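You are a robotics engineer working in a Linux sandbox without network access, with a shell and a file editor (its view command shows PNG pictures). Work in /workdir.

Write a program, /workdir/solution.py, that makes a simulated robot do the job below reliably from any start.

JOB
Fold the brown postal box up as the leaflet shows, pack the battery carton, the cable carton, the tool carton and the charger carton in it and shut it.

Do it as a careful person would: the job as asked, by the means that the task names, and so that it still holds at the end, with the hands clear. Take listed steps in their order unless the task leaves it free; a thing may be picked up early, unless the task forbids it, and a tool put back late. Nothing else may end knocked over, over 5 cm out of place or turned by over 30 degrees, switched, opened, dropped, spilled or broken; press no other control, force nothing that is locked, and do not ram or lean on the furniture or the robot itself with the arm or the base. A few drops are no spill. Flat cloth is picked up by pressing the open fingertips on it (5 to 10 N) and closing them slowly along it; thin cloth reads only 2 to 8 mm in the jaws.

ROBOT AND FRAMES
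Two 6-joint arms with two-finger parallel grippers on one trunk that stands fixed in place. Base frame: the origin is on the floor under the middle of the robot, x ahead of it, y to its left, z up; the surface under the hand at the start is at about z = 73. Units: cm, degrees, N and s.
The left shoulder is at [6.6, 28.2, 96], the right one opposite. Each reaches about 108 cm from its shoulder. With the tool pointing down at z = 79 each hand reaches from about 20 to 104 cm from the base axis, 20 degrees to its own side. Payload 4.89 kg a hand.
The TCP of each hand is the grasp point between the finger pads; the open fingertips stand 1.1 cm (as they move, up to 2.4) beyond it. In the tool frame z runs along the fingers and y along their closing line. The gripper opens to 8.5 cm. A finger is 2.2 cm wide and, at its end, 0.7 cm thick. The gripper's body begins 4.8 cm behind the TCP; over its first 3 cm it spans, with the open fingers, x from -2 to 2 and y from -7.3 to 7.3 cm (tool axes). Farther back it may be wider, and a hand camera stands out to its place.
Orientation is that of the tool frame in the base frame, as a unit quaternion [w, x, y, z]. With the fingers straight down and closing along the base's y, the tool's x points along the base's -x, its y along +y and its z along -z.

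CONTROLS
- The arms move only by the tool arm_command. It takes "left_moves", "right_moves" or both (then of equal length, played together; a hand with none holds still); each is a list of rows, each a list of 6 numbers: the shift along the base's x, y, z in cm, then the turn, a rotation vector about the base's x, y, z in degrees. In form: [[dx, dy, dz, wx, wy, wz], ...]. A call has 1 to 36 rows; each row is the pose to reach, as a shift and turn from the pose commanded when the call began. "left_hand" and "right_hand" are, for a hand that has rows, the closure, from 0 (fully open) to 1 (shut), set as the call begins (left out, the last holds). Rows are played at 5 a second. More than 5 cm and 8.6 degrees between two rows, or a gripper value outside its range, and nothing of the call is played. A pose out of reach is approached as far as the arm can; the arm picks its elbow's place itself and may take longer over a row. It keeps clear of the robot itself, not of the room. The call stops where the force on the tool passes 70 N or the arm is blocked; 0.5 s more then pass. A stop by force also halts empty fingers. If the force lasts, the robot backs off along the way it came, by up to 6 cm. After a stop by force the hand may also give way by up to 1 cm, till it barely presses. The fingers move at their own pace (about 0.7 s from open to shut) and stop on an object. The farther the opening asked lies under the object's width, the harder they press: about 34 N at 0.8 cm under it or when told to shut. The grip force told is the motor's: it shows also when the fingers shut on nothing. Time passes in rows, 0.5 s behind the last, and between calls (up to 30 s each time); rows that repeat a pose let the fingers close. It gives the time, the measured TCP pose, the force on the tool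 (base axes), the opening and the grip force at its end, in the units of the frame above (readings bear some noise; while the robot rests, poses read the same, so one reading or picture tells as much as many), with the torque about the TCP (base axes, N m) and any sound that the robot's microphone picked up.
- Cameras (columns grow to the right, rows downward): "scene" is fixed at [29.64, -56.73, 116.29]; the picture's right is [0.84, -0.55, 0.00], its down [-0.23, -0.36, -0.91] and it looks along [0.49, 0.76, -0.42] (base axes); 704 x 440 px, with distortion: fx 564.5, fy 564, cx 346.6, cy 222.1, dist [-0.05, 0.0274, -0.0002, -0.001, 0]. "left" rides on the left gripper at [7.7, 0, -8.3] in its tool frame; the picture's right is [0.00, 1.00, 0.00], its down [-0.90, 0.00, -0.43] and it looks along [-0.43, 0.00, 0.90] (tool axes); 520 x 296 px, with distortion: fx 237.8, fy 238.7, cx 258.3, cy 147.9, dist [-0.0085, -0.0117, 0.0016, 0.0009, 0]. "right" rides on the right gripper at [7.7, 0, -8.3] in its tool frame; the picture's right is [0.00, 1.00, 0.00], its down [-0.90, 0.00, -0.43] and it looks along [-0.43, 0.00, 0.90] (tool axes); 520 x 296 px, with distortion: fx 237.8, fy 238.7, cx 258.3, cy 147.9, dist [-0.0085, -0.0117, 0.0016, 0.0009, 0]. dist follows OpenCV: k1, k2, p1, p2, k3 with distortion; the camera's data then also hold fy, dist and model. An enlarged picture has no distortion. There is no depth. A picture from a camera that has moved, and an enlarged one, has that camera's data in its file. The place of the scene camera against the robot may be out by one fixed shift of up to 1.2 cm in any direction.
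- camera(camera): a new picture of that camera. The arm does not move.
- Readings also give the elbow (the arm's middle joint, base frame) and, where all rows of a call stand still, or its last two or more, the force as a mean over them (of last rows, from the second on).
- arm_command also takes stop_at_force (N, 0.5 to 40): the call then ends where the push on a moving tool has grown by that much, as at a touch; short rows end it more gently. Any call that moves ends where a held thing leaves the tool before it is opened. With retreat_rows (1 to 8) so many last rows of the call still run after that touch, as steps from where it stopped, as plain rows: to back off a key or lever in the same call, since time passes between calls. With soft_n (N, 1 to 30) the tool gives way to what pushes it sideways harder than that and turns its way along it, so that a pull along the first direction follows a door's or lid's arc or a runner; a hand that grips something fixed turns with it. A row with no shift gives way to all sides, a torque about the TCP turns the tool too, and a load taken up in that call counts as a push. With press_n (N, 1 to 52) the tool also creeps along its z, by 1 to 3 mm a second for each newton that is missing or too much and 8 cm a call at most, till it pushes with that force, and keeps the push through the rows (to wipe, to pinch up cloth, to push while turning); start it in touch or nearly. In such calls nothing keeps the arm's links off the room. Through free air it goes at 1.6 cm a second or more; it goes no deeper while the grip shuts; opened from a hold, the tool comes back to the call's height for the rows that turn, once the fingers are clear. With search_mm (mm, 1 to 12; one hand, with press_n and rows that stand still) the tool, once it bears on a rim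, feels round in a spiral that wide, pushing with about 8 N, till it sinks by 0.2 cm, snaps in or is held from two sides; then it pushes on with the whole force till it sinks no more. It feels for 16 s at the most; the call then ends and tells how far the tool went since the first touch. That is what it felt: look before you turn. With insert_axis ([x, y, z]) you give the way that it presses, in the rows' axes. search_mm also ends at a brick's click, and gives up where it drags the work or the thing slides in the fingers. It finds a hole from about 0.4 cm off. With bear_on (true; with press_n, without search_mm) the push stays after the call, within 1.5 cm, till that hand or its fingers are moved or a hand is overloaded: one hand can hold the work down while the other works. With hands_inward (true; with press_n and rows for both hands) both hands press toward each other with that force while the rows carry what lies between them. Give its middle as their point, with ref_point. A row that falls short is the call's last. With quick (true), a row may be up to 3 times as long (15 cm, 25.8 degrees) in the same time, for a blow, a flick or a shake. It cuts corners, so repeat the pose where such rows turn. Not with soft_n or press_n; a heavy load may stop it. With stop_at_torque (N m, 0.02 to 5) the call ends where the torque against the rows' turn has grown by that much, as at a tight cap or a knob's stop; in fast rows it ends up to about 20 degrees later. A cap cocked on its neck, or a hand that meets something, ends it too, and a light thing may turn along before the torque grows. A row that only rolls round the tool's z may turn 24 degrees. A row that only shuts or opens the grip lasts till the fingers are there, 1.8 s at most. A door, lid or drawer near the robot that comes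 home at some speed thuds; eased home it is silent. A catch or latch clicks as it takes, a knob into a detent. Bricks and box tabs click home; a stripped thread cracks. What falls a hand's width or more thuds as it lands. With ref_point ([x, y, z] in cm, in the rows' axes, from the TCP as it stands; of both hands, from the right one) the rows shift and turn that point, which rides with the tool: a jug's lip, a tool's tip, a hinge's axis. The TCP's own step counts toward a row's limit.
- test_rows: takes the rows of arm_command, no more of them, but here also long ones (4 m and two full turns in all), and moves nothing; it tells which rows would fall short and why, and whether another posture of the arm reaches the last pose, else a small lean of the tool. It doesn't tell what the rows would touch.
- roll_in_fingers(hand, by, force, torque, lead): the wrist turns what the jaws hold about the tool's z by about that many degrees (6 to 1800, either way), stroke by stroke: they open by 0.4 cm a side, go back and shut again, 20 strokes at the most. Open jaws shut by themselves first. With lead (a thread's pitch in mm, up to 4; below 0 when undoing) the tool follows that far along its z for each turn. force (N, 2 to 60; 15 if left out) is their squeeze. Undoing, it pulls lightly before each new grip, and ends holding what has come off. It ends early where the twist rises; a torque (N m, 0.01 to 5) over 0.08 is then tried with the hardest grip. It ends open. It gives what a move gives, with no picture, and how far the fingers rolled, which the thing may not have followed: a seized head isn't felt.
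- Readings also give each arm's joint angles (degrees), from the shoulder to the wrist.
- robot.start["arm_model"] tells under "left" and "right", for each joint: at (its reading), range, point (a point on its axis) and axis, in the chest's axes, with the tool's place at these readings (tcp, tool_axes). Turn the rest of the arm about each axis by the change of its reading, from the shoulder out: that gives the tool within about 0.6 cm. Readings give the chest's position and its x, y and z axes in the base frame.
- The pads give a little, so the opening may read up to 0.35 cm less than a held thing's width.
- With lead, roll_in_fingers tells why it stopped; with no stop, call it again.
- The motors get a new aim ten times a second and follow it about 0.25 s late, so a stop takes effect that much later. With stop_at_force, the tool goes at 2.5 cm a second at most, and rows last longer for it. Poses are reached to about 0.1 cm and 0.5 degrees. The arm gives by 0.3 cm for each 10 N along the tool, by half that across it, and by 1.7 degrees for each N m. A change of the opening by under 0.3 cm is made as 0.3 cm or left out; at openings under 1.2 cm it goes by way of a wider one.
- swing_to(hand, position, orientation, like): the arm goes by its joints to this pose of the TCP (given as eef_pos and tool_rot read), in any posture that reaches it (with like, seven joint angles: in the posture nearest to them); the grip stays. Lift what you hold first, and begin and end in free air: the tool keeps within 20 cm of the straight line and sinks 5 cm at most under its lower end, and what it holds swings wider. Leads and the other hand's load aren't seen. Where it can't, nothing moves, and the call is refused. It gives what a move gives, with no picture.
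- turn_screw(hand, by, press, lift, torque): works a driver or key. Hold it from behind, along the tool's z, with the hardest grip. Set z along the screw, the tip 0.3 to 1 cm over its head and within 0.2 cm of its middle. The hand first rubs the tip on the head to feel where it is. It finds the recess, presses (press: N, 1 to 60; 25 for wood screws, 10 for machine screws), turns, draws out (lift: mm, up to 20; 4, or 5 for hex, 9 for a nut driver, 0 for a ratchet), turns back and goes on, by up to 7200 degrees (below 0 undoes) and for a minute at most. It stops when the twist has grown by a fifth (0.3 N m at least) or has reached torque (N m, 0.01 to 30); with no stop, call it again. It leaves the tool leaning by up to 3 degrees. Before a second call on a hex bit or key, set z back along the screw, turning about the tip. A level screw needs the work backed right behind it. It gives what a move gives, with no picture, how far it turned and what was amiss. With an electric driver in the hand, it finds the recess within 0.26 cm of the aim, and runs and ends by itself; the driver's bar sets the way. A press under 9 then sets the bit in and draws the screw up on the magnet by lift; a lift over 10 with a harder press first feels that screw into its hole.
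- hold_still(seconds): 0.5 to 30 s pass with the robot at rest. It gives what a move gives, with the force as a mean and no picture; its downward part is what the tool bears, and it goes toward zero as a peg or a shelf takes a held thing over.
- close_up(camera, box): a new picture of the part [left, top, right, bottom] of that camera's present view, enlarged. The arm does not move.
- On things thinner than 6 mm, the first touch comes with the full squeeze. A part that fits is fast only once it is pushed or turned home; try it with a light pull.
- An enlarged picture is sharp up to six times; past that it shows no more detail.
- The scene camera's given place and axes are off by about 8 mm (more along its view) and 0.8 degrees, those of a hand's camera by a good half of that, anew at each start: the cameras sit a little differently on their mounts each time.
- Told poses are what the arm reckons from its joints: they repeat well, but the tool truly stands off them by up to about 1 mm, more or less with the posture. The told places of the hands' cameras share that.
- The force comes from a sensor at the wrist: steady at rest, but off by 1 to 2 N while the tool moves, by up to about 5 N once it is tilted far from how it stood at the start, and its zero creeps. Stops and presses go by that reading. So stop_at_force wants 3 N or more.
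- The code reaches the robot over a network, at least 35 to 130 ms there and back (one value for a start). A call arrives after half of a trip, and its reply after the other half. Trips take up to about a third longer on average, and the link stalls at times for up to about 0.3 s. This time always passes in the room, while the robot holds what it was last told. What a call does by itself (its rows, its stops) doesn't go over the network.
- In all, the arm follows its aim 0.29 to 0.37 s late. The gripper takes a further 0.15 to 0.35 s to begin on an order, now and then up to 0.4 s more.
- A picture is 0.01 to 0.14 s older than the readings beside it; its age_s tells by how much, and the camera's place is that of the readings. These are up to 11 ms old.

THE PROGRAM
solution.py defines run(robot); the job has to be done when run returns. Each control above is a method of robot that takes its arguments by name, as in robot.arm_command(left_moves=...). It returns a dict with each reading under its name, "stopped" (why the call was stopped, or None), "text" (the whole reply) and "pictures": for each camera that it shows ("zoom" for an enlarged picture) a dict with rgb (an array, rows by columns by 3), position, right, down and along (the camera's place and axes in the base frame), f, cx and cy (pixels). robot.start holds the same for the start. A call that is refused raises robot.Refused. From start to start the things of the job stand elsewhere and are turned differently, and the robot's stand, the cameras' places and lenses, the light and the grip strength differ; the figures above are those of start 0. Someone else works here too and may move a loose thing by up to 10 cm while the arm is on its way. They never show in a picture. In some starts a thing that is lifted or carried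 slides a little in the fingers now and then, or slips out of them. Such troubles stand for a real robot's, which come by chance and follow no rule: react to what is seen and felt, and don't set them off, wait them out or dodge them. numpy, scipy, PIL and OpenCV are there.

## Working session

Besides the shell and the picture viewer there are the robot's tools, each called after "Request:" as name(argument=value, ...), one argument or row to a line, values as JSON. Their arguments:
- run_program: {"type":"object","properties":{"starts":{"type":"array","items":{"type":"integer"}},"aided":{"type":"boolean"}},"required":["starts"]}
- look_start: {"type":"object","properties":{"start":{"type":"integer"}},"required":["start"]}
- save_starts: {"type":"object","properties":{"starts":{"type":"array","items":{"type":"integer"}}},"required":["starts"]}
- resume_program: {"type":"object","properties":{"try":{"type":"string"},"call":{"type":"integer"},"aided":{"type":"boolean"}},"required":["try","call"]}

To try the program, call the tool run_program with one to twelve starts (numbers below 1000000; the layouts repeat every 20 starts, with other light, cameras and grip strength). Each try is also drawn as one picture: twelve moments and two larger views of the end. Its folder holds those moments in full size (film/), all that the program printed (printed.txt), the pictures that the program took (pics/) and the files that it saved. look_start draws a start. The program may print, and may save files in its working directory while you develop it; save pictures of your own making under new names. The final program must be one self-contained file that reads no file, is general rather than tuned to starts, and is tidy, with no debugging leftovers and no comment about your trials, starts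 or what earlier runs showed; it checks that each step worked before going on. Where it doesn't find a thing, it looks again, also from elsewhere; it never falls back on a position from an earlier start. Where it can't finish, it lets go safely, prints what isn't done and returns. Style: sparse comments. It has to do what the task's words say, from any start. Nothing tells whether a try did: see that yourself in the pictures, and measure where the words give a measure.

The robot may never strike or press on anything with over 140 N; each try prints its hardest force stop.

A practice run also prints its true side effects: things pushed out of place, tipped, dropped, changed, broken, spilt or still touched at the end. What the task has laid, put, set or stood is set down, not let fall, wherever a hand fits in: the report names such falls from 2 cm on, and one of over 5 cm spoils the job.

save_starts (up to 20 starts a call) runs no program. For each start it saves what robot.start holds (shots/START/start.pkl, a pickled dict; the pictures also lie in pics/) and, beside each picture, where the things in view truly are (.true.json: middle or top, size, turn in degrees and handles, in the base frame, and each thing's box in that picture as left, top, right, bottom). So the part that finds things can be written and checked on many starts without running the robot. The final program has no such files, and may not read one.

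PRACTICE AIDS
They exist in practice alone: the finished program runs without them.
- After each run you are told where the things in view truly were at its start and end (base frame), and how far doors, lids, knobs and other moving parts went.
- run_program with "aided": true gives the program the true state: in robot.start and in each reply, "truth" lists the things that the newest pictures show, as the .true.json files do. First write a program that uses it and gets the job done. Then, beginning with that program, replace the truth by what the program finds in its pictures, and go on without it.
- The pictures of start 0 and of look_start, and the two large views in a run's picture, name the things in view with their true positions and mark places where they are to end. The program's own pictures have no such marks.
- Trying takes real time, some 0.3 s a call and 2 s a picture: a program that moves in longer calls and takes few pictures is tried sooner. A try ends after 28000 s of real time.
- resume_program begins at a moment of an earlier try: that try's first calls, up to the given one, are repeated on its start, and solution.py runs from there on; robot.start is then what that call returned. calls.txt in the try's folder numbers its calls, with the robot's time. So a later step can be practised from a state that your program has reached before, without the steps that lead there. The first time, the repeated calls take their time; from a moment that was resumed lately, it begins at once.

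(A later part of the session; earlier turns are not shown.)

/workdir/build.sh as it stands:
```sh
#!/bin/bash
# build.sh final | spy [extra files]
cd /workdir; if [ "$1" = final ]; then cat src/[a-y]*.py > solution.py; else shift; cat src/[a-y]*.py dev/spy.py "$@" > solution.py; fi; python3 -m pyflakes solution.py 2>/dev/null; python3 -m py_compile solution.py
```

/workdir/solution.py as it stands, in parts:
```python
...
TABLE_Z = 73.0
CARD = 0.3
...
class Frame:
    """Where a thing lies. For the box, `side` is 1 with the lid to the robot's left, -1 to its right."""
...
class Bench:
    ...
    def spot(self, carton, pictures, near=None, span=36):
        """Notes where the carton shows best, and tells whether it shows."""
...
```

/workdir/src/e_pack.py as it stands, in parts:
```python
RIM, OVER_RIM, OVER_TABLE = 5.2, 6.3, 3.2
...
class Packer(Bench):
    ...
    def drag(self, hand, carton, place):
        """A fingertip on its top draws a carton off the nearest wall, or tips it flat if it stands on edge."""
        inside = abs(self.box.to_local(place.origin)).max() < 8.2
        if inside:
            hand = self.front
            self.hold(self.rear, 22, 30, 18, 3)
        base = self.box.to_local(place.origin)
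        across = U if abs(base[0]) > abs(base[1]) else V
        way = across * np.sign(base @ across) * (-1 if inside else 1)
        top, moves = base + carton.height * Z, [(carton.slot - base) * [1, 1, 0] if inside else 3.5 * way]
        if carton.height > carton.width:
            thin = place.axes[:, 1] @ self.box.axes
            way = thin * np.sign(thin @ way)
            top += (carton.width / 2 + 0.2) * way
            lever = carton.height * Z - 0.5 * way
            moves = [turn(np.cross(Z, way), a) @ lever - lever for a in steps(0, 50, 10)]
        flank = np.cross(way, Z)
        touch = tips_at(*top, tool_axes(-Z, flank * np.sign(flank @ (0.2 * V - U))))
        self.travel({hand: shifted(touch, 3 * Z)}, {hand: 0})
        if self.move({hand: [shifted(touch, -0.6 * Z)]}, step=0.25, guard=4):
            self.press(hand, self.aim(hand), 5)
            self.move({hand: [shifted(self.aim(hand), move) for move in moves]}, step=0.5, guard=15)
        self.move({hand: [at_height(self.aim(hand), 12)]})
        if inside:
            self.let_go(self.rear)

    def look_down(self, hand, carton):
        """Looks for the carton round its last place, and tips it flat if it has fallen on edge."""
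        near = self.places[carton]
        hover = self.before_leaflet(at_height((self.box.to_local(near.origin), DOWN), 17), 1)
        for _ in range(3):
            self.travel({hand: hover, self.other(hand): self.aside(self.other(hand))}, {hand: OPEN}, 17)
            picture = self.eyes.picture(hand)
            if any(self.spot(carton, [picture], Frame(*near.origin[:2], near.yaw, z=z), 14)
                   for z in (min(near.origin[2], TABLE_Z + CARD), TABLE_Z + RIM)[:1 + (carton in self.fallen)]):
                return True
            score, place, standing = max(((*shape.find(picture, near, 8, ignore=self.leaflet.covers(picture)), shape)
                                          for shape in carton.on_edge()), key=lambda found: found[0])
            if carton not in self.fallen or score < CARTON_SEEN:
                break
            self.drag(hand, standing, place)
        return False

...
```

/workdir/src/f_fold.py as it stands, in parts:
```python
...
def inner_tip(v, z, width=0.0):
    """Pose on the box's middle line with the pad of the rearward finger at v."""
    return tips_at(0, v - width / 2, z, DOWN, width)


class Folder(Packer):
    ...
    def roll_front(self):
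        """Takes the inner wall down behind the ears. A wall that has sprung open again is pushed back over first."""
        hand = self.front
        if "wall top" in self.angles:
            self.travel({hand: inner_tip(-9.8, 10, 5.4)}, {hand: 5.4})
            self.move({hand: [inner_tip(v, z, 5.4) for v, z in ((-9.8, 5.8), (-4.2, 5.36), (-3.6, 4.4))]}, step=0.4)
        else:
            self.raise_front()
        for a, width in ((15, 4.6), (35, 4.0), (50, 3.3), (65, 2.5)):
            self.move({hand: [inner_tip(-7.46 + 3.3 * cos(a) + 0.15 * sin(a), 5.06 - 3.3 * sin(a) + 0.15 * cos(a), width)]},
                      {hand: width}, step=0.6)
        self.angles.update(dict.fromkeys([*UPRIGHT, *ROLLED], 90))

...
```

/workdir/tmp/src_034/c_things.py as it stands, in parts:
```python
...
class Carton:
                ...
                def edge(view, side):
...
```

```bash
cd /workdir && python3 - <<'E'
p='src/f_fold.py'; s=open(p).read()
s=s.replace("inner_tip(-9.8, 10, 5.4)}, {hand: 5.4})","inner_tip(-9.8, 10, 7.2)}, {hand: 7.2})").replace("inner_tip(v, z, 5.4)","inner_tip(v, z, 7.2)")
open(p,'w').write(s)
p='src/e_pack.py'; s=open(p).read()
s=s.replace("""            if any(self.spot(carton, [picture], Frame(*near.origin[:2], near.yaw, z=z), 14)
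                   for z in (min(near.origin[2], TABLE_Z + CARD), TABLE_Z + RIM)[:1 + (carton in self.fallen)]):
                return True
""","""            if self.spot(carton, [picture], near, 14) or carton in self.fallen and self.spot(carton, [picture], on_rim, 14):
                return True
""")
s=s.replace("""        near = self.places[carton]
        hover =""","""        last = self.places[carton]
        near, on_rim = (Frame(*last.origin[:2], last.yaw, z=z) for z in (min(last.origin[2], TABLE_Z + CARD), TABLE_Z + RIM))
        hover =""")
s=s.replace("A fingertip on its top draws a carton off the nearest wall, or tips it flat if it stands on edge.","A fingertip on its top draws a carton to where the fingers have room, or tips it flat if it stands on edge.")
open(p,'w').write(s)
E
./build.sh final; awk 'length>125' solution.py | wc -l; grep -n "#" solution.py; grep -nE "truth|open\(|dbg|pickle" solution.py; python3 -m pyflakes solution.py; cp solution.py tmp/final_a.py
```

```text
1
257:            # Card that springs away from a finger ends a call like a lost load does.
565:# The slots leave room for the fingers beside the cartons packed before.
python3.13: No module named pyflakes
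```

Request:
run_program(
  starts=[100,101,102,104,105,106,109,110,112,114],
)

```text
start 100: the program ran to its end; ended at 787 s after 341 calls; force stops 0; side effects: none; picture: runs/050_start100/film.png
truly, at the start (base frame, cm): brown postal box middle [67.1, 10.6, 73.1], turned 28.0 degrees; battery carton middle [74.0, 36.5, 73.8], turned -108.0 degrees; brown postal box inside top [67.1, 10.8, 73.3], turned 28.0 degrees; cable carton middle [93.3, 42.9, 74.0], turned 53.0 degrees; tool carton middle [60.5, -15.7, 73.9], turned -113.0 degrees; charger carton middle [88.1, -15.8, 74.2], turned -25.0 degrees; brown postal box left front ear middle [62.5, -4.1, 73.1], turned to -0.0 degrees (shut 90.0, open 0.0); brown postal box inner wall middle [74.8, -3.6, 73.1], turned to -0.0 degrees (shut 90.0, open 0.0); brown postal box wall top middle [73.5, -1.2, 73.1], turned to -0.0 degrees (shut 90.0, open 0.0); brown postal box right lid wing middle [66.0, 33.9, 73.1], turned to 0.0 degrees (shut 90.0, open 0.0); brown postal box left side middle [57.4, 5.3, 73.1], turned to 0.0 degrees (shut 90.0, open 0.0); brown postal box front wall middle [72.2, 1.3, 73.1], turned to -0.0 degrees (shut 90.0, open 0.0); brown postal box lid middle [57.3, 28.9, 73.1], turned to -0.0 degrees (shut 90.0, open 0.0); brown postal box right back ear middle [71.9, 25.2, 73.1], turned to 0.0 degrees (shut 90.0, open 0.0); brown postal box back wall middle [62.1, 20.0, 73.1], turned to -0.0 degrees (shut 90.0, open 0.0); brown postal box lid flap middle [52.7, 37.3, 73.1], turned to 0.0 degrees (shut 90.0, open 0.0)
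truly, at the end (base frame, cm): brown postal box inside top [65.8, -12.2, 73.3], turned 5.0 degrees; brown postal box wall top middle [66.5, -20.2, 78.0], turned to 91.8 degrees (shut 90.0, open 0.0); brown postal box back wall middle [65.1, -4.3, 75.6], turned to 90.5 degrees (shut 90.0, open 0.0); brown postal box lid flap middle [66.5, -19.5, 76.2], turned to 93.1 degrees (shut 90.0, open 0.0); brown postal box front wall middle [66.6, -20.6, 75.6], turned to 89.4 degrees (shut 90.0, open 0.0); brown postal box inner wall middle [66.5, -19.9, 75.6], turned to 87.4 degrees (shut 90.0, open 0.0); brown postal box lid middle [65.8, -12.0, 78.1], turned to 89.1 degrees (shut 90.0, open 0.0); brown postal box right lid wing middle [74.1, -11.6, 76.2], turned to 87.7 degrees (shut 90.0, open 0.0); brown postal box right side middle [74.5, -11.7, 75.6], turned to 89.4 degrees (shut 90.0, open 0.0); brown postal box left lid wing middle [57.6, -13.0, 76.2], turned to 87.8 degrees (shut 90.0, open 0.0); brown postal box left side middle [57.2, -13.2, 75.6], turned to 89.7 degrees (shut 90.0, open 0.0); new screen middle [67.5, -44.5, 74.0], turned -90.0 degrees; red pressure pad middle [76.5, -44.5, 74.3], turned -90.0 degrees; wooden parts rest middle [67.5, -44.5, 73.4], turned -90.0 degrees; postal box leaflet middle [93.8, 13.3, 86.3], turned -88.0 degrees; open yellow phone middle [58.5, -44.5, 74.3], turned -90.0 degrees
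truly, parts that move: brown postal box left front ear turns from 90 (shut) to 0 (open) degrees: -0 at the start, -27.9 to 154.9 on the way, 89.6 at the end; brown postal box inner wall turns from 90 (shut) to 0 (open) degrees: -0 at the start, -0 to 106.7 on the way, 87.4 at the end; brown postal box wall top turns from 90 (shut) to 0 (open) degrees: -0 at the start, -0 to 98.1 on the way, 91.8 at the end; brown postal box right lid wing turns from 90 (shut) to 0 (open) degrees: 0 at the start, 0 to 99.5 on the way, 87.7 at the end; brown postal box left side turns from 90 (shut) to 0 (open) degrees: 0 at the start, 0 to 146.5 on the way, 89.7 at the end; brown postal box front wall turns from 90 (shut) to 0 (open) degrees: -0 at the start, -0.1 to 92.3 on the way, 89.4 at the end; brown postal box lid turns from 90 (shut) to 0 (open) degrees: -0 at the start, -0.8 to 89.1 on the way, 89.1 at the end; brown postal box right back ear turns from 90 (shut) to 0 (open) degrees: 0 at the start, -21.8 to 154.1 on the way, 90 at the end
The box is folded, packed and shut.

start 101: the program ran to its end; ended at 755 s after 332 calls; force stops 0; side effects: none; picture: runs/050_start101/film.png
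truly, at the start (base frame, cm): brown postal box middle [56.6, 6.8, 73.1], turned 3.0 degrees; battery carton middle [48.9, 44.1, 73.8], turned -65.0 degrees; brown postal box inside top [56.6, 7.0, 73.3], turned 3.0 degrees; cable carton middle [72.4, 46.9, 74.0], turned 83.0 degrees; tool carton middle [64.9, -32.2, 73.9], turned -44.0 degrees; charger carton middle [72.4, -18.5, 74.2], turned 129.0 degrees; brown postal box lid flap middle [55.0, 37.1, 73.1], turned to 0.0 degrees (shut 90.0, open 0.0); brown postal box inner wall middle [57.4, -9.3, 73.1], turned to 0.0 degrees (shut 90.0, open 0.0); brown postal box wall top middle [57.3, -6.6, 73.1], turned to -0.0 degrees (shut 90.0, open 0.0); brown postal box front wall middle [57.1, -3.8, 73.1], turned to -0.0 degrees (shut 90.0, open 0.0); brown postal box lid middle [55.5, 27.5, 73.1], turned to 0.0 degrees (shut 90.0, open 0.0); brown postal box left front ear middle [46.0, -4.5, 73.1], turned to -0.0 degrees (shut 90.0, open 0.0); brown postal box left lid wing middle [45.4, 27.3, 73.1], turned to 0.0 degrees (shut 90.0, open 0.0); brown postal box right lid wing middle [65.6, 28.3, 73.1], turned to 0.0 degrees (shut 90.0, open 0.0); brown postal box right front ear middle [68.2, -3.4, 73.1], turned to -0.0 degrees (shut 90.0, open 0.0); brown postal box back wall middle [56.0, 17.4, 73.1], turned to -0.0 degrees (shut 90.0, open 0.0)
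truly, at the end (base frame, cm): brown postal box middle [55.4, -12.1, 73.1], turned 2.0 degrees; brown postal box inside top [55.4, -11.9, 73.3], turned 2.0 degrees; brown postal box wall top middle [55.6, -19.9, 78.0], turned to 92.1 degrees (shut 90.0, open 0.0); brown postal box back wall middle [55.1, -3.9, 75.6], turned to 90.5 degrees (shut 90.0, open 0.0); brown postal box lid flap middle [55.6, -19.2, 76.1], turned to 91.7 degrees (shut 90.0, open 0.0); brown postal box front wall middle [55.6, -20.3, 75.6], turned to 89.4 degrees (shut 90.0, open 0.0); brown postal box inner wall middle [55.6, -19.5, 75.6], turned to 87.1 degrees (shut 90.0, open 0.0); brown postal box lid middle [55.4, -11.6, 78.1], turned to 89.1 degrees (shut 90.0, open 0.0); brown postal box right lid wing middle [63.7, -11.7, 76.2], turned to 87.7 degrees (shut 90.0, open 0.0); brown postal box right side middle [64.1, -11.8, 75.6], turned to 89.4 degrees (shut 90.0, open 0.0); brown postal box left lid wing middle [47.1, -12.2, 76.2], turned to 87.7 degrees (shut 90.0, open 0.0); brown postal box left side middle [46.7, -12.3, 75.6], turned to 89.4 degrees (shut 90.0, open 0.0); postal box leaflet middle [83.7, 8.4, 86.3], turned -89.0 degrees; new screen middle [57.5, -44.5, 74.0], turned -90.0 degrees; wooden parts rest middle [57.5, -44.5, 73.4], turned -90.0 degrees; red pressure pad middle [66.5, -44.5, 74.3], turned -90.0 degrees
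truly, parts that move: brown postal box lid flap turns from 90 (shut) to 0 (open) degrees: 0 at the start, 0 to 156.7 on the way, 91.7 at the end; brown postal box inner wall turns from 90 (shut) to 0 (open) degrees: 0 at the start, 0 to 108.8 on the way, 87.1 at the end; brown postal box wall top turns from 90 (shut) to 0 (open) degrees: -0 at the start, -0 to 97.7 on the way, 92.1 at the end; brown postal box front wall turns from 90 (shut) to 0 (open) degrees: -0 at the start, -0.1 to 92.3 on the way, 89.4 at the end; brown postal box lid turns from 90 (shut) to 0 (open) degrees: 0 at the start, -0.9 to 89.1 on the way, 89.1 at the end; brown postal box left front ear turns from 90 (shut) to 0 (open) degrees: -0 at the start, -27.9 to 156.8 on the way, 89.6 at the end; brown postal box left lid wing turns from 90 (shut) to 0 (open) degrees: 0 at the start, 0 to 97.4 on the way, 87.7 at the end; brown postal box right lid wing turns from 90 (shut) to 0 (open) degrees: 0 at the start, 0 to 97.5 on the way, 87.7 at the end
The box is folded, packed and shut.

start 102: the program ran to its end; ended at 773 s after 315 calls; force stops 0; side effects: none; picture: runs/050_start102/film.png
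truly, at the start (base frame, cm): brown postal box middle [54.4, 18.0, 73.1], turned -174.0 degrees; battery carton middle [42.2, 43.3, 73.8], turned 58.0 degrees; brown postal box inside top [54.4, 17.8, 73.3], turned -174.0 degrees; cable carton middle [55.9, 42.4, 74.0], turned 48.0 degrees; tool carton middle [49.0, -22.8, 73.9], turned 36.0 degrees; charger carton middle [60.6, -32.5, 74.2], turned -164.0 degrees; brown postal box inner wall middle [52.8, 34.1, 73.1], turned to 0.0 degrees (shut 90.0, open 0.0); brown postal box wall top middle [53.1, 31.3, 73.1], turned to -0.0 degrees (shut 90.0, open 0.0); brown postal box front wall middle [53.4, 28.6, 73.1], turned to -0.0 degrees (shut 90.0, open 0.0); brown postal box lid flap middle [57.3, -12.3, 73.1], turned to 0.0 degrees (shut 90.0, open 0.0); brown postal box right front ear middle [42.3, 27.6, 73.1], turned to -0.0 degrees (shut 90.0, open 0.0); postal box leaflet middle [79.0, 1.5, 86.3], turned -89.0 degrees; brown postal box left lid wing middle [66.4, -2.0, 73.1], turned to 0.0 degrees (shut 90.0, open 0.0); brown postal box left front ear middle [64.4, 29.7, 73.1], turned to -0.0 degrees (shut 90.0, open 0.0); brown postal box lid middle [56.4, -2.7, 73.1], turned to 0.0 degrees (shut 90.0, open 0.0); brown postal box right side middle [43.3, 16.9, 73.1], turned to 0.0 degrees (shut 90.0, open 0.0)
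truly, at the end (base frame, cm): brown postal box inside top [49.1, 12.2, 73.3], turned -176.0 degrees; brown postal box wall top middle [48.6, 20.2, 78.1], turned to 90.5 degrees (shut 90.0, open 0.0); brown postal box back wall middle [49.7, 4.2, 75.6], turned to 90.5 degrees (shut 90.0, open 0.0); brown postal box lid flap middle [48.6, 19.4, 76.1], turned to 93.8 degrees (shut 90.0, open 0.0); brown postal box front wall middle [48.5, 20.5, 75.6], turned to 89.4 degrees (shut 90.0, open 0.0); brown postal box inner wall middle [48.6, 19.8, 75.6], turned to 88.7 degrees (shut 90.0, open 0.0); brown postal box lid middle [49.1, 11.9, 78.1], turned to 89.4 degrees (shut 90.0, open 0.0); brown postal box left lid wing middle [57.4, 12.8, 76.2], turned to 87.7 degrees (shut 90.0, open 0.0); brown postal box left side middle [57.8, 12.9, 75.6], turned to 89.2 degrees (shut 90.0, open 0.0); brown postal box right lid wing middle [40.9, 11.6, 76.2], turned to 87.8 degrees (shut 90.0, open 0.0); brown postal box right side middle [40.5, 11.7, 75.6], turned to 89.5 degrees (shut 90.0, open 0.0); postal box leaflet middle [79.0, 1.5, 86.3], turned -89.0 degrees
truly, parts that move: brown postal box inner wall turns from 90 (shut) to 0 (open) degrees: 0 at the start, 0 to 109.2 on the way, 88.7 at the end; brown postal box wall top turns from 90 (shut) to 0 (open) degrees: -0 at the start, -0 to 98.5 on the way, 90.5 at the end; brown postal box front wall turns from 90 (shut) to 0 (open) degrees: -0 at the start, -0.1 to 91.6 on the way, 89.4 at the end; brown postal box lid flap turns from 90 (shut) to 0 (open) degrees: 0 at the start, 0 to 159.8 on the way, 93.8 at the end; brown postal box right front ear turns from 90 (shut) to 0 (open) degrees: -0 at the start, -28.7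 to 155.8 on the way, 89.6 at the end; brown postal box left lid wing turns from 90 (shut) to 0 (open) degrees: 0 at the start, 0 to 100.9 on the way, 87.7 at the end; brown postal box left front ear turns from 90 (shut) to 0 (open) degrees: -0 at the start, -26.8 to 155 on the way, 89.6 at the end; brown postal box lid turns from 90 (shut) to 0 (open) degrees: 0 at the start, -0.9 to 89.4 on the way, 89.4 at the end
The box is folded, packed and shut.

start 104: the program ran to its end; ended at 737 s after 318 calls; force stops 0; side effects: none; picture: runs/050_start104/film.png
truly, at the start (base frame, cm): brown postal box middle [61.8, -2.7, 73.1], turned 20.0 degrees; battery carton middle [56.3, 35.7, 73.8], turned 90.0 degrees; brown postal box inside top [61.7, -2.5, 73.3], turned 20.0 degrees; cable carton middle [68.1, 37.0, 74.0], turned 106.0 degrees; tool carton middle [64.8, -31.4, 73.9], turned 180.0 degrees; charger carton middle [73.7, -26.8, 74.2], turned -38.0 degrees; brown postal box right lid wing middle [64.2, 20.5, 73.1], turned to 0.0 degrees (shut 90.0, open 0.0); brown postal box left front ear middle [55.0, -16.5, 73.1], turned to -0.0 degrees (shut 90.0, open 0.0); brown postal box lid flap middle [51.6, 25.9, 73.1], turned to 0.0 degrees (shut 90.0, open 0.0); brown postal box lid middle [54.8, 16.8, 73.1], turned to -0.0 degrees (shut 90.0, open 0.0); brown postal box left side middle [51.3, -6.4, 73.1], turned to 0.0 degrees (shut 90.0, open 0.0); brown postal box wall top middle [66.3, -15.3, 73.1], turned to -0.0 degrees (shut 90.0, open 0.0); brown postal box inner wall middle [67.3, -17.9, 73.1], turned to -0.0 degrees (shut 90.0, open 0.0); brown postal box front wall middle [65.4, -12.7, 73.1], turned to -0.0 degrees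 (shut 90.0, open 0.0); brown postal box right back ear middle [68.7, 11.0, 73.1], turned to 0.0 degrees (shut 90.0, open 0.0); brown postal box back wall middle [58.2, 7.3, 73.1], turned to -0.0 degrees (shut 90.0, open 0.0)
truly, at the end (base frame, cm): brown postal box inside top [61.1, -12.0, 73.3], turned 2.0 degrees; brown postal box wall top middle [61.3, -20.0, 78.1], turned to 89.1 degrees (shut 90.0, open 0.0); brown postal box back wall middle [60.9, -4.0, 75.6], turned to 90.5 degrees (shut 90.0, open 0.0); brown postal box lid flap middle [61.3, -19.2, 76.1], turned to 93.8 degrees (shut 90.0, open 0.0); brown postal box front wall middle [61.3, -20.3, 75.6], turned to 89.4 degrees (shut 90.0, open 0.0); brown postal box inner wall middle [61.3, -19.6, 75.6], turned to 90.1 degrees (shut 90.0, open 0.0); brown postal box lid middle [61.1, -11.7, 78.1], turned to 89.3 degrees (shut 90.0, open 0.0); brown postal box right lid wing middle [69.4, -11.8, 76.2], turned to 87.7 degrees (shut 90.0, open 0.0); brown postal box right side middle [69.8, -11.9, 75.6], turned to 89.1 degrees (shut 90.0, open 0.0); brown postal box left lid wing middle [52.8, -12.2, 76.2], turned to 87.8 degrees (shut 90.0, open 0.0); brown postal box left side middle [52.4, -12.4, 75.6], turned to 89.8 degrees (shut 90.0, open 0.0); postal box leaflet middle [89.1, 3.3, 86.3], turned -89.0 degrees; new screen middle [62.5, -54.5, 74.0], turned -90.0 degrees; red pressure pad middle [71.5, -54.5, 74.3], turned -90.0 degrees; wooden parts rest middle [62.5, -54.5, 73.4], turned -90.0 degrees; open yellow phone middle [53.5, -54.5, 74.3], turned -90.0 degrees
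truly, parts that move: brown postal box right lid wing turns from 90 (shut) to 0 (open) degrees: 0 at the start, 0 to 98.9 on the way, 87.7 at the end; brown postal box left front ear turns from 90 (shut) to 0 (open) degrees: -0 at the start, -27.9 to 154.8 on the way, 89.6 at the end; brown postal box lid flap turns from 90 (shut) to 0 (open) degrees: 0 at the start, 0 to 159.9 on the way, 93.8 at the end; brown postal box lid turns from 90 (shut) to 0 (open) degrees: -0 at the start, -0.7 to 89.3 on the way, 89.3 at the end; brown postal box left side turns from 90 (shut) to 0 (open) degrees: 0 at the start, 0 to 146.4 on the way, 89.8 at the end; brown postal box wall top turns from 90 (shut) to 0 (open) degrees: -0 at the start, -0 to 97.3 on the way, 89.1 at the end; brown postal box inner wall turns from 90 (shut) to 0 (open) degrees: -0 at the start, -0 to 114.1 on the way, 90.1 at the end; brown postal box front wall turns from 90 (shut) to 0 (open) degrees: -0 at the start, -0.1 to 91.9 on the way, 89.4 at the end
The box is folded, packed and shut.

start 105: the program ran to its end; ended at 754 s after 325 calls; force stops 0; side effects: none; picture: runs/050_start105/film.png
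truly, at the start (base frame, cm): brown postal box middle [52.5, -5.9, 73.1], turned 14.0 degrees; battery carton middle [46.2, 33.7, 73.8], turned -73.0 degrees; brown postal box inside top [52.4, -5.8, 73.3], turned 14.0 degrees; cable carton middle [61.8, 33.8, 74.0], turned -98.0 degrees; tool carton middle [44.3, -39.8, 73.9], turned 53.0 degrees; charger carton middle [66.3, -28.3, 74.2], turned -122.0 degrees; brown postal box right lid wing middle [57.2, 16.9, 73.1], turned to 0.0 degrees (shut 90.0, open 0.0); brown postal box inner wall middle [56.3, -21.6, 73.1], turned to 0.0 degrees (shut 90.0, open 0.0); postal box leaflet middle [78.4, 1.0, 86.3], turned -90.0 degrees; brown postal box wall top middle [55.7, -19.0, 73.1], turned to -0.0 degrees (shut 90.0, open 0.0); brown postal box front wall middle [55.0, -16.2, 73.1], turned to -0.0 degrees (shut 90.0, open 0.0); brown postal box right back ear middle [60.7, 7.0, 73.1], turned to 0.0 degrees (shut 90.0, open 0.0); brown postal box left front ear middle [44.3, -19.0, 73.1], turned to -0.0 degrees (shut 90.0, open 0.0); brown postal box lid middle [47.5, 14.2, 73.1], turned to 0.0 degrees (shut 90.0, open 0.0); brown postal box right front ear middle [65.8, -13.7, 73.1], turned to -0.0 degrees (shut 90.0, open 0.0); brown postal box lid flap middle [45.2, 23.6, 73.1], turned to 0.0 degrees (shut 90.0, open 0.0)
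truly, at the end (base frame, cm): brown postal box inside top [49.5, -12.0, 73.3], turned 6.0 degrees; brown postal box wall top middle [50.3, -19.9, 78.1], turned to 89.0 degrees (shut 90.0, open 0.0); brown postal box back wall middle [48.7, -4.0, 75.6], turned to 90.5 degrees (shut 90.0, open 0.0); brown postal box lid flap middle [50.2, -19.1, 76.2], turned to 94.9 degrees (shut 90.0, open 0.0); brown postal box front wall middle [50.3, -20.3, 75.6], turned to 89.4 degrees (shut 90.0, open 0.0); brown postal box lid middle [49.5, -11.7, 78.1], turned to 88.8 degrees (shut 90.0, open 0.0); brown postal box right lid wing middle [57.7, -11.2, 76.3], turned to 87.7 degrees (shut 90.0, open 0.0); brown postal box right side middle [58.1, -11.2, 75.6], turned to 89.1 degrees (shut 90.0, open 0.0); brown postal box left lid wing middle [41.3, -12.9, 76.3], turned to 87.8 degrees (shut 90.0, open 0.0); brown postal box left side middle [40.9, -13.0, 75.6], turned to 89.7 degrees (shut 90.0, open 0.0); postal box leaflet middle [78.4, 1.0, 86.3], turned -90.0 degrees; new screen middle [52.5, -54.5, 74.0], turned -90.0 degrees; wooden parts rest middle [52.5, -54.5, 73.4], turned -90.0 degrees; red pressure pad middle [61.5, -54.5, 74.3], turned -90.0 degrees; open yellow phone middle [43.5, -54.5, 74.3], turned -90.0 degrees
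truly, parts that move: brown postal box right lid wing turns from 90 (shut) to 0 (open) degrees: 0 at the start, 0 to 96.6 on the way, 87.7 at the end; brown postal box inner wall turns from 90 (shut) to 0 (open) degrees: 0 at the start, 0 to 110.8 on the way, 90.2 at the end; brown postal box wall top turns from 90 (shut) to 0 (open) degrees: -0 at the start, -0 to 89.3 on the way, 89 at the end; brown postal box front wall turns from 90 (shut) to 0 (open) degrees: -0 at the start, -0.1 to 92.2 on the way, 89.4 at the end; brown postal box right back ear turns from 90 (shut) to 0 (open) degrees: 0 at the start, -23.9 to 154.3 on the way, 90 at the end; brown postal box left front ear turns from 90 (shut) to 0 (open) degrees: -0 at the start, -27.9 to 156.5 on the way, 89.6 at the end; brown postal box lid turns from 90 (shut) to 0 (open) degrees: 0 at the start, -0.8 to 88.8 on the way, 88.8 at the end; brown postal box right front ear turns from 90 (shut) to 0 (open) degrees: -0 at the start, -23.9 to 155.6 on the way, 89.6 at the end
The box is folded, packed and shut.

start 106: the program ran to its end; ended at 758 s after 326 calls; force stops 0; side effects: none; picture: runs/050_start106/film.png
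truly, at the start (base frame, cm): brown postal box middle [61.1, -14.4, 73.1], turned 12.0 degrees; battery carton middle [50.8, 24.9, 73.8], turned 65.0 degrees; brown postal box inside top [61.1, -14.2, 73.3], turned 12.0 degrees; cable carton middle [79.1, 14.3, 74.0], turned 157.0 degrees; tool carton middle [77.2, -46.7, 73.9], turned 171.0 degrees; charger carton middle [69.0, -42.1, 74.2], turned 175.0 degrees; brown postal box lid flap middle [54.6, 15.3, 73.1], turned to 0.0 degrees (shut 90.0, open 0.0); brown postal box lid middle [56.7, 5.8, 73.1], turned to 0.0 degrees (shut 90.0, open 0.0); brown postal box left lid wing middle [46.8, 4.0, 73.1], turned to 0.0 degrees (shut 90.0, open 0.0); brown postal box right lid wing middle [66.5, 8.3, 73.1], turned to 0.0 degrees (shut 90.0, open 0.0); brown postal box inner wall middle [64.6, -30.2, 73.1], turned to 0.0 degrees (shut 90.0, open 0.0); brown postal box wall top middle [64.0, -27.5, 73.1], turned to -0.0 degrees (shut 90.0, open 0.0); brown postal box back wall middle [58.8, -4.0, 73.1], turned to -0.0 degrees (shut 90.0, open 0.0); brown postal box front wall middle [63.4, -24.8, 73.1], turned to -0.0 degrees (shut 90.0, open 0.0); brown postal box left back ear middle [48.0, -6.4, 73.1], turned to 0.0 degrees (shut 90.0, open 0.0); brown postal box right back ear middle [69.7, -1.7, 73.1], turned to 0.0 degrees (shut 90.0, open 0.0)
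truly, at the end (base frame, cm): brown postal box inside top [58.5, -12.1, 73.3], turned -2.0 degrees; brown postal box wall top middle [58.2, -20.1, 78.0], turned to 91.3 degrees (shut 90.0, open 0.0); brown postal box back wall middle [58.8, -4.1, 75.6], turned to 90.5 degrees (shut 90.0, open 0.0); brown postal box lid flap middle [58.2, -19.3, 76.1], turned to 92.8 degrees (shut 90.0, open 0.0); brown postal box front wall middle [58.2, -20.4, 75.6], turned to 89.4 degrees (shut 90.0, open 0.0); brown postal box inner wall middle [58.2, -19.7, 75.6], turned to 87.9 degrees (shut 90.0, open 0.0); brown postal box lid middle [58.5, -11.8, 78.1], turned to 89.2 degrees (shut 90.0, open 0.0); brown postal box right lid wing middle [66.8, -12.5, 76.2], turned to 87.7 degrees (shut 90.0, open 0.0); brown postal box right side middle [67.2, -12.6, 75.6], turned to 89.3 degrees (shut 90.0, open 0.0); brown postal box left lid wing middle [50.2, -11.8, 76.2], turned to 87.7 degrees (shut 90.0, open 0.0); brown postal box left side middle [49.8, -11.9, 75.6], turned to 89.4 degrees (shut 90.0, open 0.0); postal box leaflet middle [87.1, -14.8, 86.3], turned -94.0 degrees; new screen middle [62.5, -64.5, 74.0], turned -90.0 degrees; wooden parts rest middle [62.5, -64.5, 73.4], turned -90.0 degrees; open yellow phone middle [53.5, -64.5, 74.3], turned -90.0 degrees; red pressure pad middle [71.5, -64.5, 74.3], turned -90.0 degrees
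truly, parts that move: brown postal box lid flap turns from 90 (shut) to 0 (open) degrees: 0 at the start, 0 to 158.5 on the way, 92.8 at the end; brown postal box lid turns from 90 (shut) to 0 (open) degrees: 0 at the start, -0.9 to 89.2 on the way, 89.2 at the end; brown postal box left lid wing turns from 90 (shut) to 0 (open) degrees: 0 at the start, 0 to 96.9 on the way, 87.7 at the end; brown postal box right lid wing turns from 90 (shut) to 0 (open) degrees: 0 at the start, 0 to 99.1 on the way, 87.7 at the end; brown postal box inner wall turns from 90 (shut) to 0 (open) degrees: 0 at the start, 0 to 109.1 on the way, 87.9 at the end; brown postal box wall top turns from 90 (shut) to 0 (open) degrees: -0 at the start, -0 to 98 on the way, 91.3 at the end; brown postal box back wall turns from 90 (shut) to 0 (open) degrees: -0 at the start, -0.2 to 90.5 on the way, 90.5 at the end; brown postal box front wall turns from 90 (shut) to 0 (open) degrees: -0 at the start, -0.1 to 92.3 on the way, 89.4 at the end
The box is folded, packed and shut.

start 109: the program ran to its end; ended at 778 s after 322 calls; force stops 0; side effects: none; picture: runs/050_start109/film.png
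truly, at the start (base frame, cm): brown postal box middle [64.7, -6.0, 73.1], turned 0.0 degrees; battery carton middle [73.5, 31.1, 73.8], turned 64.0 degrees; brown postal box inside top [64.7, -5.8, 73.3], turned 0.0 degrees; cable carton middle [57.8, 33.8, 74.0], turned 54.0 degrees; tool carton middle [51.9, -28.4, 73.9], turned 44.0 degrees; charger carton middle [78.2, -33.0, 74.2], turned 72.0 degrees; brown postal box lid flap middle [64.8, 24.4, 73.1], turned to 0.0 degrees (shut 90.0, open 0.0); brown postal box left lid wing middle [54.7, 15.1, 73.1], turned to 0.0 degrees (shut 90.0, open 0.0); brown postal box left front ear middle [53.5, -16.6, 73.1], turned to -0.0 degrees (shut 90.0, open 0.0); brown postal box lid middle [64.8, 14.8, 73.1], turned to 0.0 degrees (shut 90.0, open 0.0); brown postal box inner wall middle [64.5, -22.1, 73.1], turned to 0.0 degrees (shut 90.0, open 0.0); brown postal box wall top middle [64.6, -19.4, 73.1], turned to -0.0 degrees (shut 90.0, open 0.0); brown postal box front wall middle [64.6, -16.6, 73.1], turned to -0.0 degrees (shut 90.0, open 0.0); brown postal box right lid wing middle [74.9, 15.0, 73.1], turned to 0.0 degrees (shut 90.0, open 0.0); brown postal box left side middle [53.5, -5.9, 73.1], turned to 0.0 degrees (shut 90.0, open 0.0); brown postal box back wall middle [64.7, 4.7, 73.1], turned to -0.0 degrees (shut 90.0, open 0.0)
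truly, at the end (base frame, cm): brown postal box middle [59.0, -12.1, 73.1], turned -1.0 degrees; brown postal box inside top [59.0, -11.9, 73.3], turned -1.0 degrees; brown postal box wall top middle [58.9, -20.0, 78.0], turned to 92.1 degrees (shut 90.0, open 0.0); brown postal box back wall middle [59.2, -4.0, 75.6], turned to 90.5 degrees (shut 90.0, open 0.0); brown postal box lid flap middle [58.9, -19.2, 76.1], turned to 92.6 degrees (shut 90.0, open 0.0); brown postal box front wall middle [58.8, -20.3, 75.6], turned to 89.4 degrees (shut 90.0, open 0.0); brown postal box inner wall middle [58.9, -19.6, 75.6], turned to 87.0 degrees (shut 90.0, open 0.0); brown postal box lid middle [59.0, -11.7, 78.1], turned to 89.2 degrees (shut 90.0, open 0.0); brown postal box right lid wing middle [67.3, -12.2, 76.2], turned to 87.7 degrees (shut 90.0, open 0.0); brown postal box right side middle [67.7, -12.3, 75.6], turned to 89.4 degrees (shut 90.0, open 0.0); brown postal box left lid wing middle [50.8, -11.8, 76.2], turned to 87.8 degrees (shut 90.0, open 0.0); brown postal box left side middle [50.4, -11.9, 75.6], turned to 89.8 degrees (shut 90.0, open 0.0); postal box leaflet middle [88.0, -1.1, 86.3], turned -91.0 degrees; new screen middle [62.5, -54.5, 74.0], turned -90.0 degrees; wooden parts rest middle [62.5, -54.5, 73.4], turned -90.0 degrees; open yellow phone middle [53.5, -54.5, 74.3], turned -90.0 degrees
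truly, parts that move: brown postal box lid flap turns from 90 (shut) to 0 (open) degrees: 0 at the start, 0 to 157.8 on the way, 92.6 at the end; brown postal box left lid wing turns from 90 (shut) to 0 (open) degrees: 0 at the start, 0 to 100.4 on the way, 87.8 at the end; brown postal box left front ear turns from 90 (shut) to 0 (open) degrees: -0 at the start, -26.3 to 156.9 on the way, 89.6 at the end; brown postal box lid turns from 90 (shut) to 0 (open) degrees: 0 at the start, -0.8 to 89.2 on the way, 89.2 at the end; brown postal box inner wall turns from 90 (shut) to 0 (open) degrees: 0 at the start, 0 to 108.3 on the way, 87 at the end; brown postal box wall top turns from 90 (shut) to 0 (open) degrees: -0 at the start, -0 to 97.6 on the way, 92.1 at the end; brown postal box front wall turns from 90 (shut) to 0 (open) degrees: -0 at the start, -0.1 to 92.1 on the way, 89.4 at the end; brown postal box right lid wing turns from 90 (shut) to 0 (open) degrees: 0 at the start, 0 to 98.1 on the way, 87.7 at the end
The box is folded, packed and shut.

start 110: the program ran to its end; ended at 755 s after 323 calls; force stops 0; side effects: none; picture: runs/050_start110/film.png
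truly, at the start (base frame, cm): brown postal box middle [71.2, -7.6, 73.1], turned -2.0 degrees; battery carton middle [65.5, 31.5, 73.8], turned -132.0 degrees; brown postal box inside top [71.2, -7.4, 73.3], turned -2.0 degrees; cable carton middle [88.1, 25.9, 74.0], turned 166.0 degrees; tool carton middle [64.3, -34.4, 73.9], turned 21.0 degrees; charger carton middle [74.3, -37.2, 74.2], turned 129.0 degrees; brown postal box lid flap middle [72.1, 22.8, 73.1], turned to 0.0 degrees (shut 90.0, open 0.0); brown postal box left front ear middle [59.8, -18.0, 73.1], turned to -0.0 degrees (shut 90.0, open 0.0); brown postal box inner wall middle [70.7, -23.8, 73.1], turned to 0.0 degrees (shut 90.0, open 0.0); brown postal box left lid wing middle [61.7, 13.7, 73.1], turned to 0.0 degrees (shut 90.0, open 0.0); brown postal box wall top middle [70.8, -21.0, 73.1], turned to -0.0 degrees (shut 90.0, open 0.0); brown postal box front wall middle [70.9, -18.2, 73.1], turned to -0.0 degrees (shut 90.0, open 0.0); brown postal box lid middle [71.8, 13.1, 73.1], turned to 0.0 degrees (shut 90.0, open 0.0); brown postal box left side middle [60.1, -7.3, 73.1], turned to 0.0 degrees (shut 90.0, open 0.0); brown postal box right lid wing middle [81.9, 13.1, 73.1], turned to 0.0 degrees (shut 90.0, open 0.0); brown postal box left back ear middle [60.4, 3.3, 73.1], turned to 0.0 degrees (shut 90.0, open 0.0)
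truly, at the end (base frame, cm): brown postal box inside top [65.6, -12.0, 73.3], turned 2.0 degrees; brown postal box wall top middle [65.9, -20.0, 78.0], turned to 90.6 degrees (shut 90.0, open 0.0); brown postal box back wall middle [65.2, -4.0, 75.6], turned to 90.5 degrees (shut 90.0, open 0.0); brown postal box lid flap middle [65.9, -19.2, 76.3], turned to 93.6 degrees (shut 90.0, open 0.0); brown postal box front wall middle [65.9, -20.3, 75.6], turned to 89.4 degrees (shut 90.0, open 0.0); brown postal box lid middle [65.5, -11.7, 78.2], turned to 88.7 degrees (shut 90.0, open 0.0); brown postal box right lid wing middle [73.8, -11.7, 76.3], turned to 87.7 degrees (shut 90.0, open 0.0); brown postal box right side middle [74.2, -11.8, 75.6], turned to 89.2 degrees (shut 90.0, open 0.0); brown postal box left lid wing middle [57.3, -12.4, 76.3], turned to 87.8 degrees (shut 90.0, open 0.0); brown postal box left side middle [56.9, -12.5, 75.6], turned to 89.6 degrees (shut 90.0, open 0.0); postal box leaflet middle [98.2, -2.6, 86.3], turned -89.0 degrees; new screen middle [72.5, -59.5, 74.0], turned -90.0 degrees; open yellow phone middle [63.5, -59.5, 74.3], turned -90.0 degrees; wooden parts rest middle [72.5, -59.5, 73.4], turned -90.0 degrees; red pressure pad middle [81.5, -59.5, 74.3], turned -90.0 degrees
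truly, parts that move: brown postal box lid flap turns from 90 (shut) to 0 (open) degrees: 0 at the start, 0 to 159.6 on the way, 93.6 at the end; brown postal box left front ear turns from 90 (shut) to 0 (open) degrees: -0 at the start, -26.8 to 155.3 on the way, 89.6 at the end; brown postal box inner wall turns from 90 (shut) to 0 (open) degrees: 0 at the start, 0 to 108.9 on the way, 88.5 at the end; brown postal box left lid wing turns from 90 (shut) to 0 (open) degrees: 0 at the start, -0.1 to 100.4 on the way, 87.8 at the end; brown postal box wall top turns from 90 (shut) to 0 (open) degrees: -0 at the start, -0 to 97.9 on the way, 90.6 at the end; brown postal box front wall turns from 90 (shut) to 0 (open) degrees: -0 at the start, -0.1 to 91.8 on the way, 89.4 at the end; brown postal box lid turns from 90 (shut) to 0 (open) degrees: 0 at the start, -0.8 to 88.7 on the way, 88.7 at the end; brown postal box left side turns from 90 (shut) to 0 (open) degrees: 0 at the start, 0 to 145.7 on the way, 89.6 at the end
The box is folded, packed and shut.

start 112: the program ran to its end; ended at 788 s after 328 calls; force stops 0; side effects: none; picture: runs/050_start112/film.png
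truly, at the start (base frame, cm): brown postal box middle [66.4, -2.9, 73.1], turned 7.0 degrees; battery carton middle [64.4, 37.0, 73.8], turned -137.0 degrees; brown postal box inside top [66.4, -2.7, 73.3], turned 7.0 degrees; cable carton middle [77.3, 39.4, 74.0], turned 129.0 degrees; tool carton middle [56.1, -28.4, 73.9], turned 48.0 degrees; charger carton middle [74.8, -27.0, 74.2], turned -73.0 degrees; brown postal box left front ear middle [56.7, -14.9, 73.1], turned to -0.0 degrees (shut 90.0, open 0.0); brown postal box wall top middle [68.0, -16.2, 73.1], turned to -0.0 degrees (shut 90.0, open 0.0); brown postal box inner wall middle [68.4, -18.9, 73.1], turned to 0.0 degrees (shut 90.0, open 0.0); brown postal box front wall middle [67.7, -13.5, 73.1], turned to -0.0 degrees (shut 90.0, open 0.0); brown postal box lid flap middle [62.6, 27.2, 73.1], turned to 0.0 degrees (shut 90.0, open 0.0); brown postal box left side middle [55.4, -4.3, 73.1], turned to 0.0 degrees (shut 90.0, open 0.0); brown postal box lid middle [63.8, 17.7, 73.1], turned to 0.0 degrees (shut 90.0, open 0.0); brown postal box right lid wing middle [73.8, 19.2, 73.1], turned to 0.0 degrees (shut 90.0, open 0.0); brown postal box left lid wing middle [53.8, 16.7, 73.1], turned to 0.0 degrees (shut 90.0, open 0.0); brown postal box back wall middle [65.1, 7.6, 73.1], turned to -0.0 degrees (shut 90.0, open 0.0)
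truly, at the end (base frame, cm): brown postal box inside top [64.6, -12.0, 73.3], turned -2.0 degrees; brown postal box wall top middle [64.4, -20.0, 78.1], turned to 90.3 degrees (shut 90.0, open 0.0); brown postal box back wall middle [64.8, -4.0, 75.6], turned to 90.5 degrees (shut 90.0, open 0.0); brown postal box lid flap middle [64.4, -19.2, 76.1], turned to 93.4 degrees (shut 90.0, open 0.0); brown postal box front wall middle [64.3, -20.4, 75.6], turned to 89.4 degrees (shut 90.0, open 0.0); brown postal box inner wall middle [64.4, -19.7, 75.6], turned to 88.8 degrees (shut 90.0, open 0.0); brown postal box lid middle [64.6, -11.7, 78.1], turned to 89.4 degrees (shut 90.0, open 0.0); brown postal box right lid wing middle [72.8, -12.3, 76.2], turned to 87.7 degrees (shut 90.0, open 0.0); brown postal box right side middle [73.2, -12.4, 75.6], turned to 89.2 degrees (shut 90.0, open 0.0); brown postal box left lid wing middle [56.3, -11.8, 76.2], turned to 87.8 degrees (shut 90.0, open 0.0); brown postal box left side middle [55.9, -12.0, 75.6], turned to 89.7 degrees (shut 90.0, open 0.0); postal box leaflet middle [93.6, 8.9, 86.3], turned -92.0 degrees; new screen middle [67.5, -49.5, 74.0], turned -90.0 degrees; wooden parts rest middle [67.5, -49.5, 73.4], turned -90.0 degrees; red pressure pad middle [76.5, -49.5, 74.3], turned -90.0 degrees; open yellow phone middle [58.5, -49.5, 74.3], turned -90.0 degrees
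truly, parts that move: brown postal box left front ear turns from 90 (shut) to 0 (open) degrees: -0 at the start, -28.4 to 154.3 on the way, 89.6 at the end; brown postal box wall top turns from 90 (shut) to 0 (open) degrees: -0 at the start, -0 to 98.3 on the way, 90.3 at the end; brown postal box inner wall turns from 90 (shut) to 0 (open) degrees: 0 at the start, 0 to 109.2 on the way, 88.8 at the end; brown postal box front wall turns from 90 (shut) to 0 (open) degrees: -0 at the start, -0.1 to 91.8 on the way, 89.4 at the end; brown postal box lid flap turns from 90 (shut) to 0 (open) degrees: 0 at the start, 0 to 159.2 on the way, 93.4 at the end; brown postal box left side turns from 90 (shut) to 0 (open) degrees: 0 at the start, 0 to 146.9 on the way, 89.7 at the end; brown postal box lid turns from 90 (shut) to 0 (open) degrees: 0 at the start, -0.8 to 89.4 on the way, 89.4 at the end; brown postal box right lid wing turns from 90 (shut) to 0 (open) degrees: 0 at the start, 0 to 96 on the way, 87.7 at the end
The box is folded, packed and shut.

start 114: the program ran to its end; ended at 771 s after 330 calls; force stops 0; side effects: none; picture: runs/050_start114/film.png
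truly, at the start (base frame, cm): brown postal box middle [61.4, -14.8, 73.1], turned 16.0 degrees; battery carton middle [69.2, 19.6, 73.8], turned -94.0 degrees; brown postal box inside top [61.3, -14.6, 73.3], turned 16.0 degrees; cable carton middle [72.8, 27.7, 74.0], turned -27.0 degrees; tool carton middle [60.5, -45.1, 73.9], turned 163.0 degrees; charger carton middle [77.1, -35.2, 74.2], turned 59.0 degrees; brown postal box right lid wing middle [65.4, 8.2, 73.1], turned to 0.0 degrees (shut 90.0, open 0.0); brown postal box lid middle [55.8, 5.2, 73.1], turned to 0.0 degrees (shut 90.0, open 0.0); brown postal box lid flap middle [53.2, 14.5, 73.1], turned to 0.0 degrees (shut 90.0, open 0.0); brown postal box right back ear middle [69.2, -1.6, 73.1], turned to 0.0 degrees (shut 90.0, open 0.0); brown postal box inner wall middle [65.7, -30.3, 73.1], turned to 0.0 degrees (shut 90.0, open 0.0); brown postal box wall top middle [64.9, -27.7, 73.1], turned to -0.0 degrees (shut 90.0, open 0.0); brown postal box front wall middle [64.2, -25.0, 73.1], turned to -0.0 degrees (shut 90.0, open 0.0); brown postal box left front ear middle [53.5, -28.1, 73.1], turned to -0.0 degrees (shut 90.0, open 0.0); brown postal box back wall middle [58.5, -4.5, 73.1], turned to -0.0 degrees (shut 90.0, open 0.0); brown postal box left lid wing middle [46.0, 2.8, 73.1], turned to 0.0 degrees (shut 90.0, open 0.0)
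truly, at the end (base frame, cm): brown postal box middle [59.8, -12.2, 73.1], turned 0.0 degrees; brown postal box inside top [59.8, -12.0, 73.3], turned 0.0 degrees; brown postal box wall top middle [59.8, -20.1, 78.1], turned to 90.1 degrees (shut 90.0, open 0.0); brown postal box back wall middle [59.7, -4.1, 75.6], turned to 90.5 degrees (shut 90.0, open 0.0); brown postal box front wall middle [59.8, -20.4, 75.6], turned to 89.4 degrees (shut 90.0, open 0.0); brown postal box lid flap middle [59.8, -19.3, 76.0], turned to 93.6 degrees (shut 90.0, open 0.0); brown postal box inner wall middle [59.8, -19.7, 75.6], turned to 89.0 degrees (shut 90.0, open 0.0); brown postal box lid middle [59.8, -11.8, 78.0], turned to 89.6 degrees (shut 90.0, open 0.0); brown postal box right lid wing middle [68.0, -12.1, 76.2], turned to 87.7 degrees (shut 90.0, open 0.0); brown postal box right side middle [68.4, -12.2, 75.6], turned to 89.2 degrees (shut 90.0, open 0.0); brown postal box left lid wing middle [51.5, -12.1, 76.2], turned to 87.8 degrees (shut 90.0, open 0.0); brown postal box left side middle [51.1, -12.2, 75.6], turned to 89.8 degrees (shut 90.0, open 0.0); postal box leaflet middle [88.4, -5.2, 86.3], turned -92.0 degrees; new screen middle [62.5, -64.5, 74.0], turned -90.0 degrees; wooden parts rest middle [62.5, -64.5, 73.4], turned -90.0 degrees; red pressure pad middle [71.5, -64.5, 74.3], turned -90.0 degrees
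truly, parts that move: brown postal box right lid wing turns from 90 (shut) to 0 (open) degrees: 0 at the start, 0 to 96.7 on the way, 87.7 at the end; brown postal box lid turns from 90 (shut) to 0 (open) degrees: 0 at the start, -0.8 to 89.6 on the way, 89.6 at the end; brown postal box lid flap turns from 90 (shut) to 0 (open) degrees: 0 at the start, 0 to 159.5 on the way, 93.6 at the end; brown postal box right back ear turns from 90 (shut) to 0 (open) degrees: 0 at the start, -24.3 to 154.4 on the way, 90 at the end; brown postal box inner wall turns from 90 (shut) to 0 (open) degrees: 0 at the start, 0 to 106.4 on the way, 89 at the end; brown postal box wall top turns from 90 (shut) to 0 (open) degrees: -0 at the start, -0 to 97.3 on the way, 90.1 at the end; brown postal box front wall turns from 90 (shut) to 0 (open) degrees: -0 at the start, -0.1 to 92.1 on the way, 89.4 at the end; brown postal box left front ear turns from 90 (shut) to 0 (open) degrees: -0 at the start, -27.9 to 155.9 on the way, 89.6 at the end
The box is folded, packed and shut.
```

```bash
cd /workdir; ls runs/050_start100 runs/050_start100/film | tr '\n' ' '; ls runs/050_start100/pics | grep png | tail -32 | tr '\n' ' '; sed -n '150,153p' runs/050_start100/calls.txt | cut -c1-200; grep -ihE "stop|left the" runs/050_start*/calls.txt | cut -c1-160 | head -5
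```

```text
runs/050_start100: calls.txt film film.png pics printed.txt solution.py  runs/050_start100/film: 00_0s.png 01_33s.png 02_74s.png 03_103s.png 04_131s.png 05_170s.png 06_247s.png 07_311s.png 08_392s.png 09_487s.png 10_675s.png 11_787s.png 218_left.png 220_left.png 226_right.png 227_left.png 233_left.png 236_right.png 238_right.png 243_left.png 244_right.png 251_right.png 253_right.png 255_right.png 260_left.png 261_right.png 268_right.png 270_left.png 272_left.png 274_left.png 276_left.png 279_left.png 290_left.png 295_left.png 305_left.png 316_left.png 320_left.png 325_left.png 338_left.png 343_left.png 362_right.png 374_right.png 387_right.png 389_left.png 150 371.1 s arm_command
151 372.2 s arm_command
152 374.6 s arm_command
153 376.1 s arm_command
```

```bash
cd /workdir && cat > tmp/mont.py <<'E'
import glob,sys,cv2,numpy as np
rows=[]
for d in sorted(glob.glob(f'/workdir/runs/{sys.argv[1]}_start*')):
    P=sorted(glob.glob(d+'/pics/*.png'))
    n=[int(p.split('/')[-1][:3]) for p in P]
    k=max(i for i in range(3,len(n)) if n[i]-n[i-3]<=7 and n[i]<n[-1]-60)
    a=cv2.imread(P[k-1]); b=cv2.imread(P[-2])
    im=np.hstack([cv2.resize(x,(390,222)) for x in (a,b)])
    cv2.putText(im,d.split('start')[1],(5,20),0,.7,(0,0,255),2); rows.append(im)
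if len(rows)%2: rows.append(0*rows[0])
cv2.imwrite('/workdir/tmp/mont.png',np.vstack([np.hstack(rows[i:i+2]) for i in range(0,len(rows),2)]))
E
python3 tmp/mont.py 050
```

```text
(no output)
```

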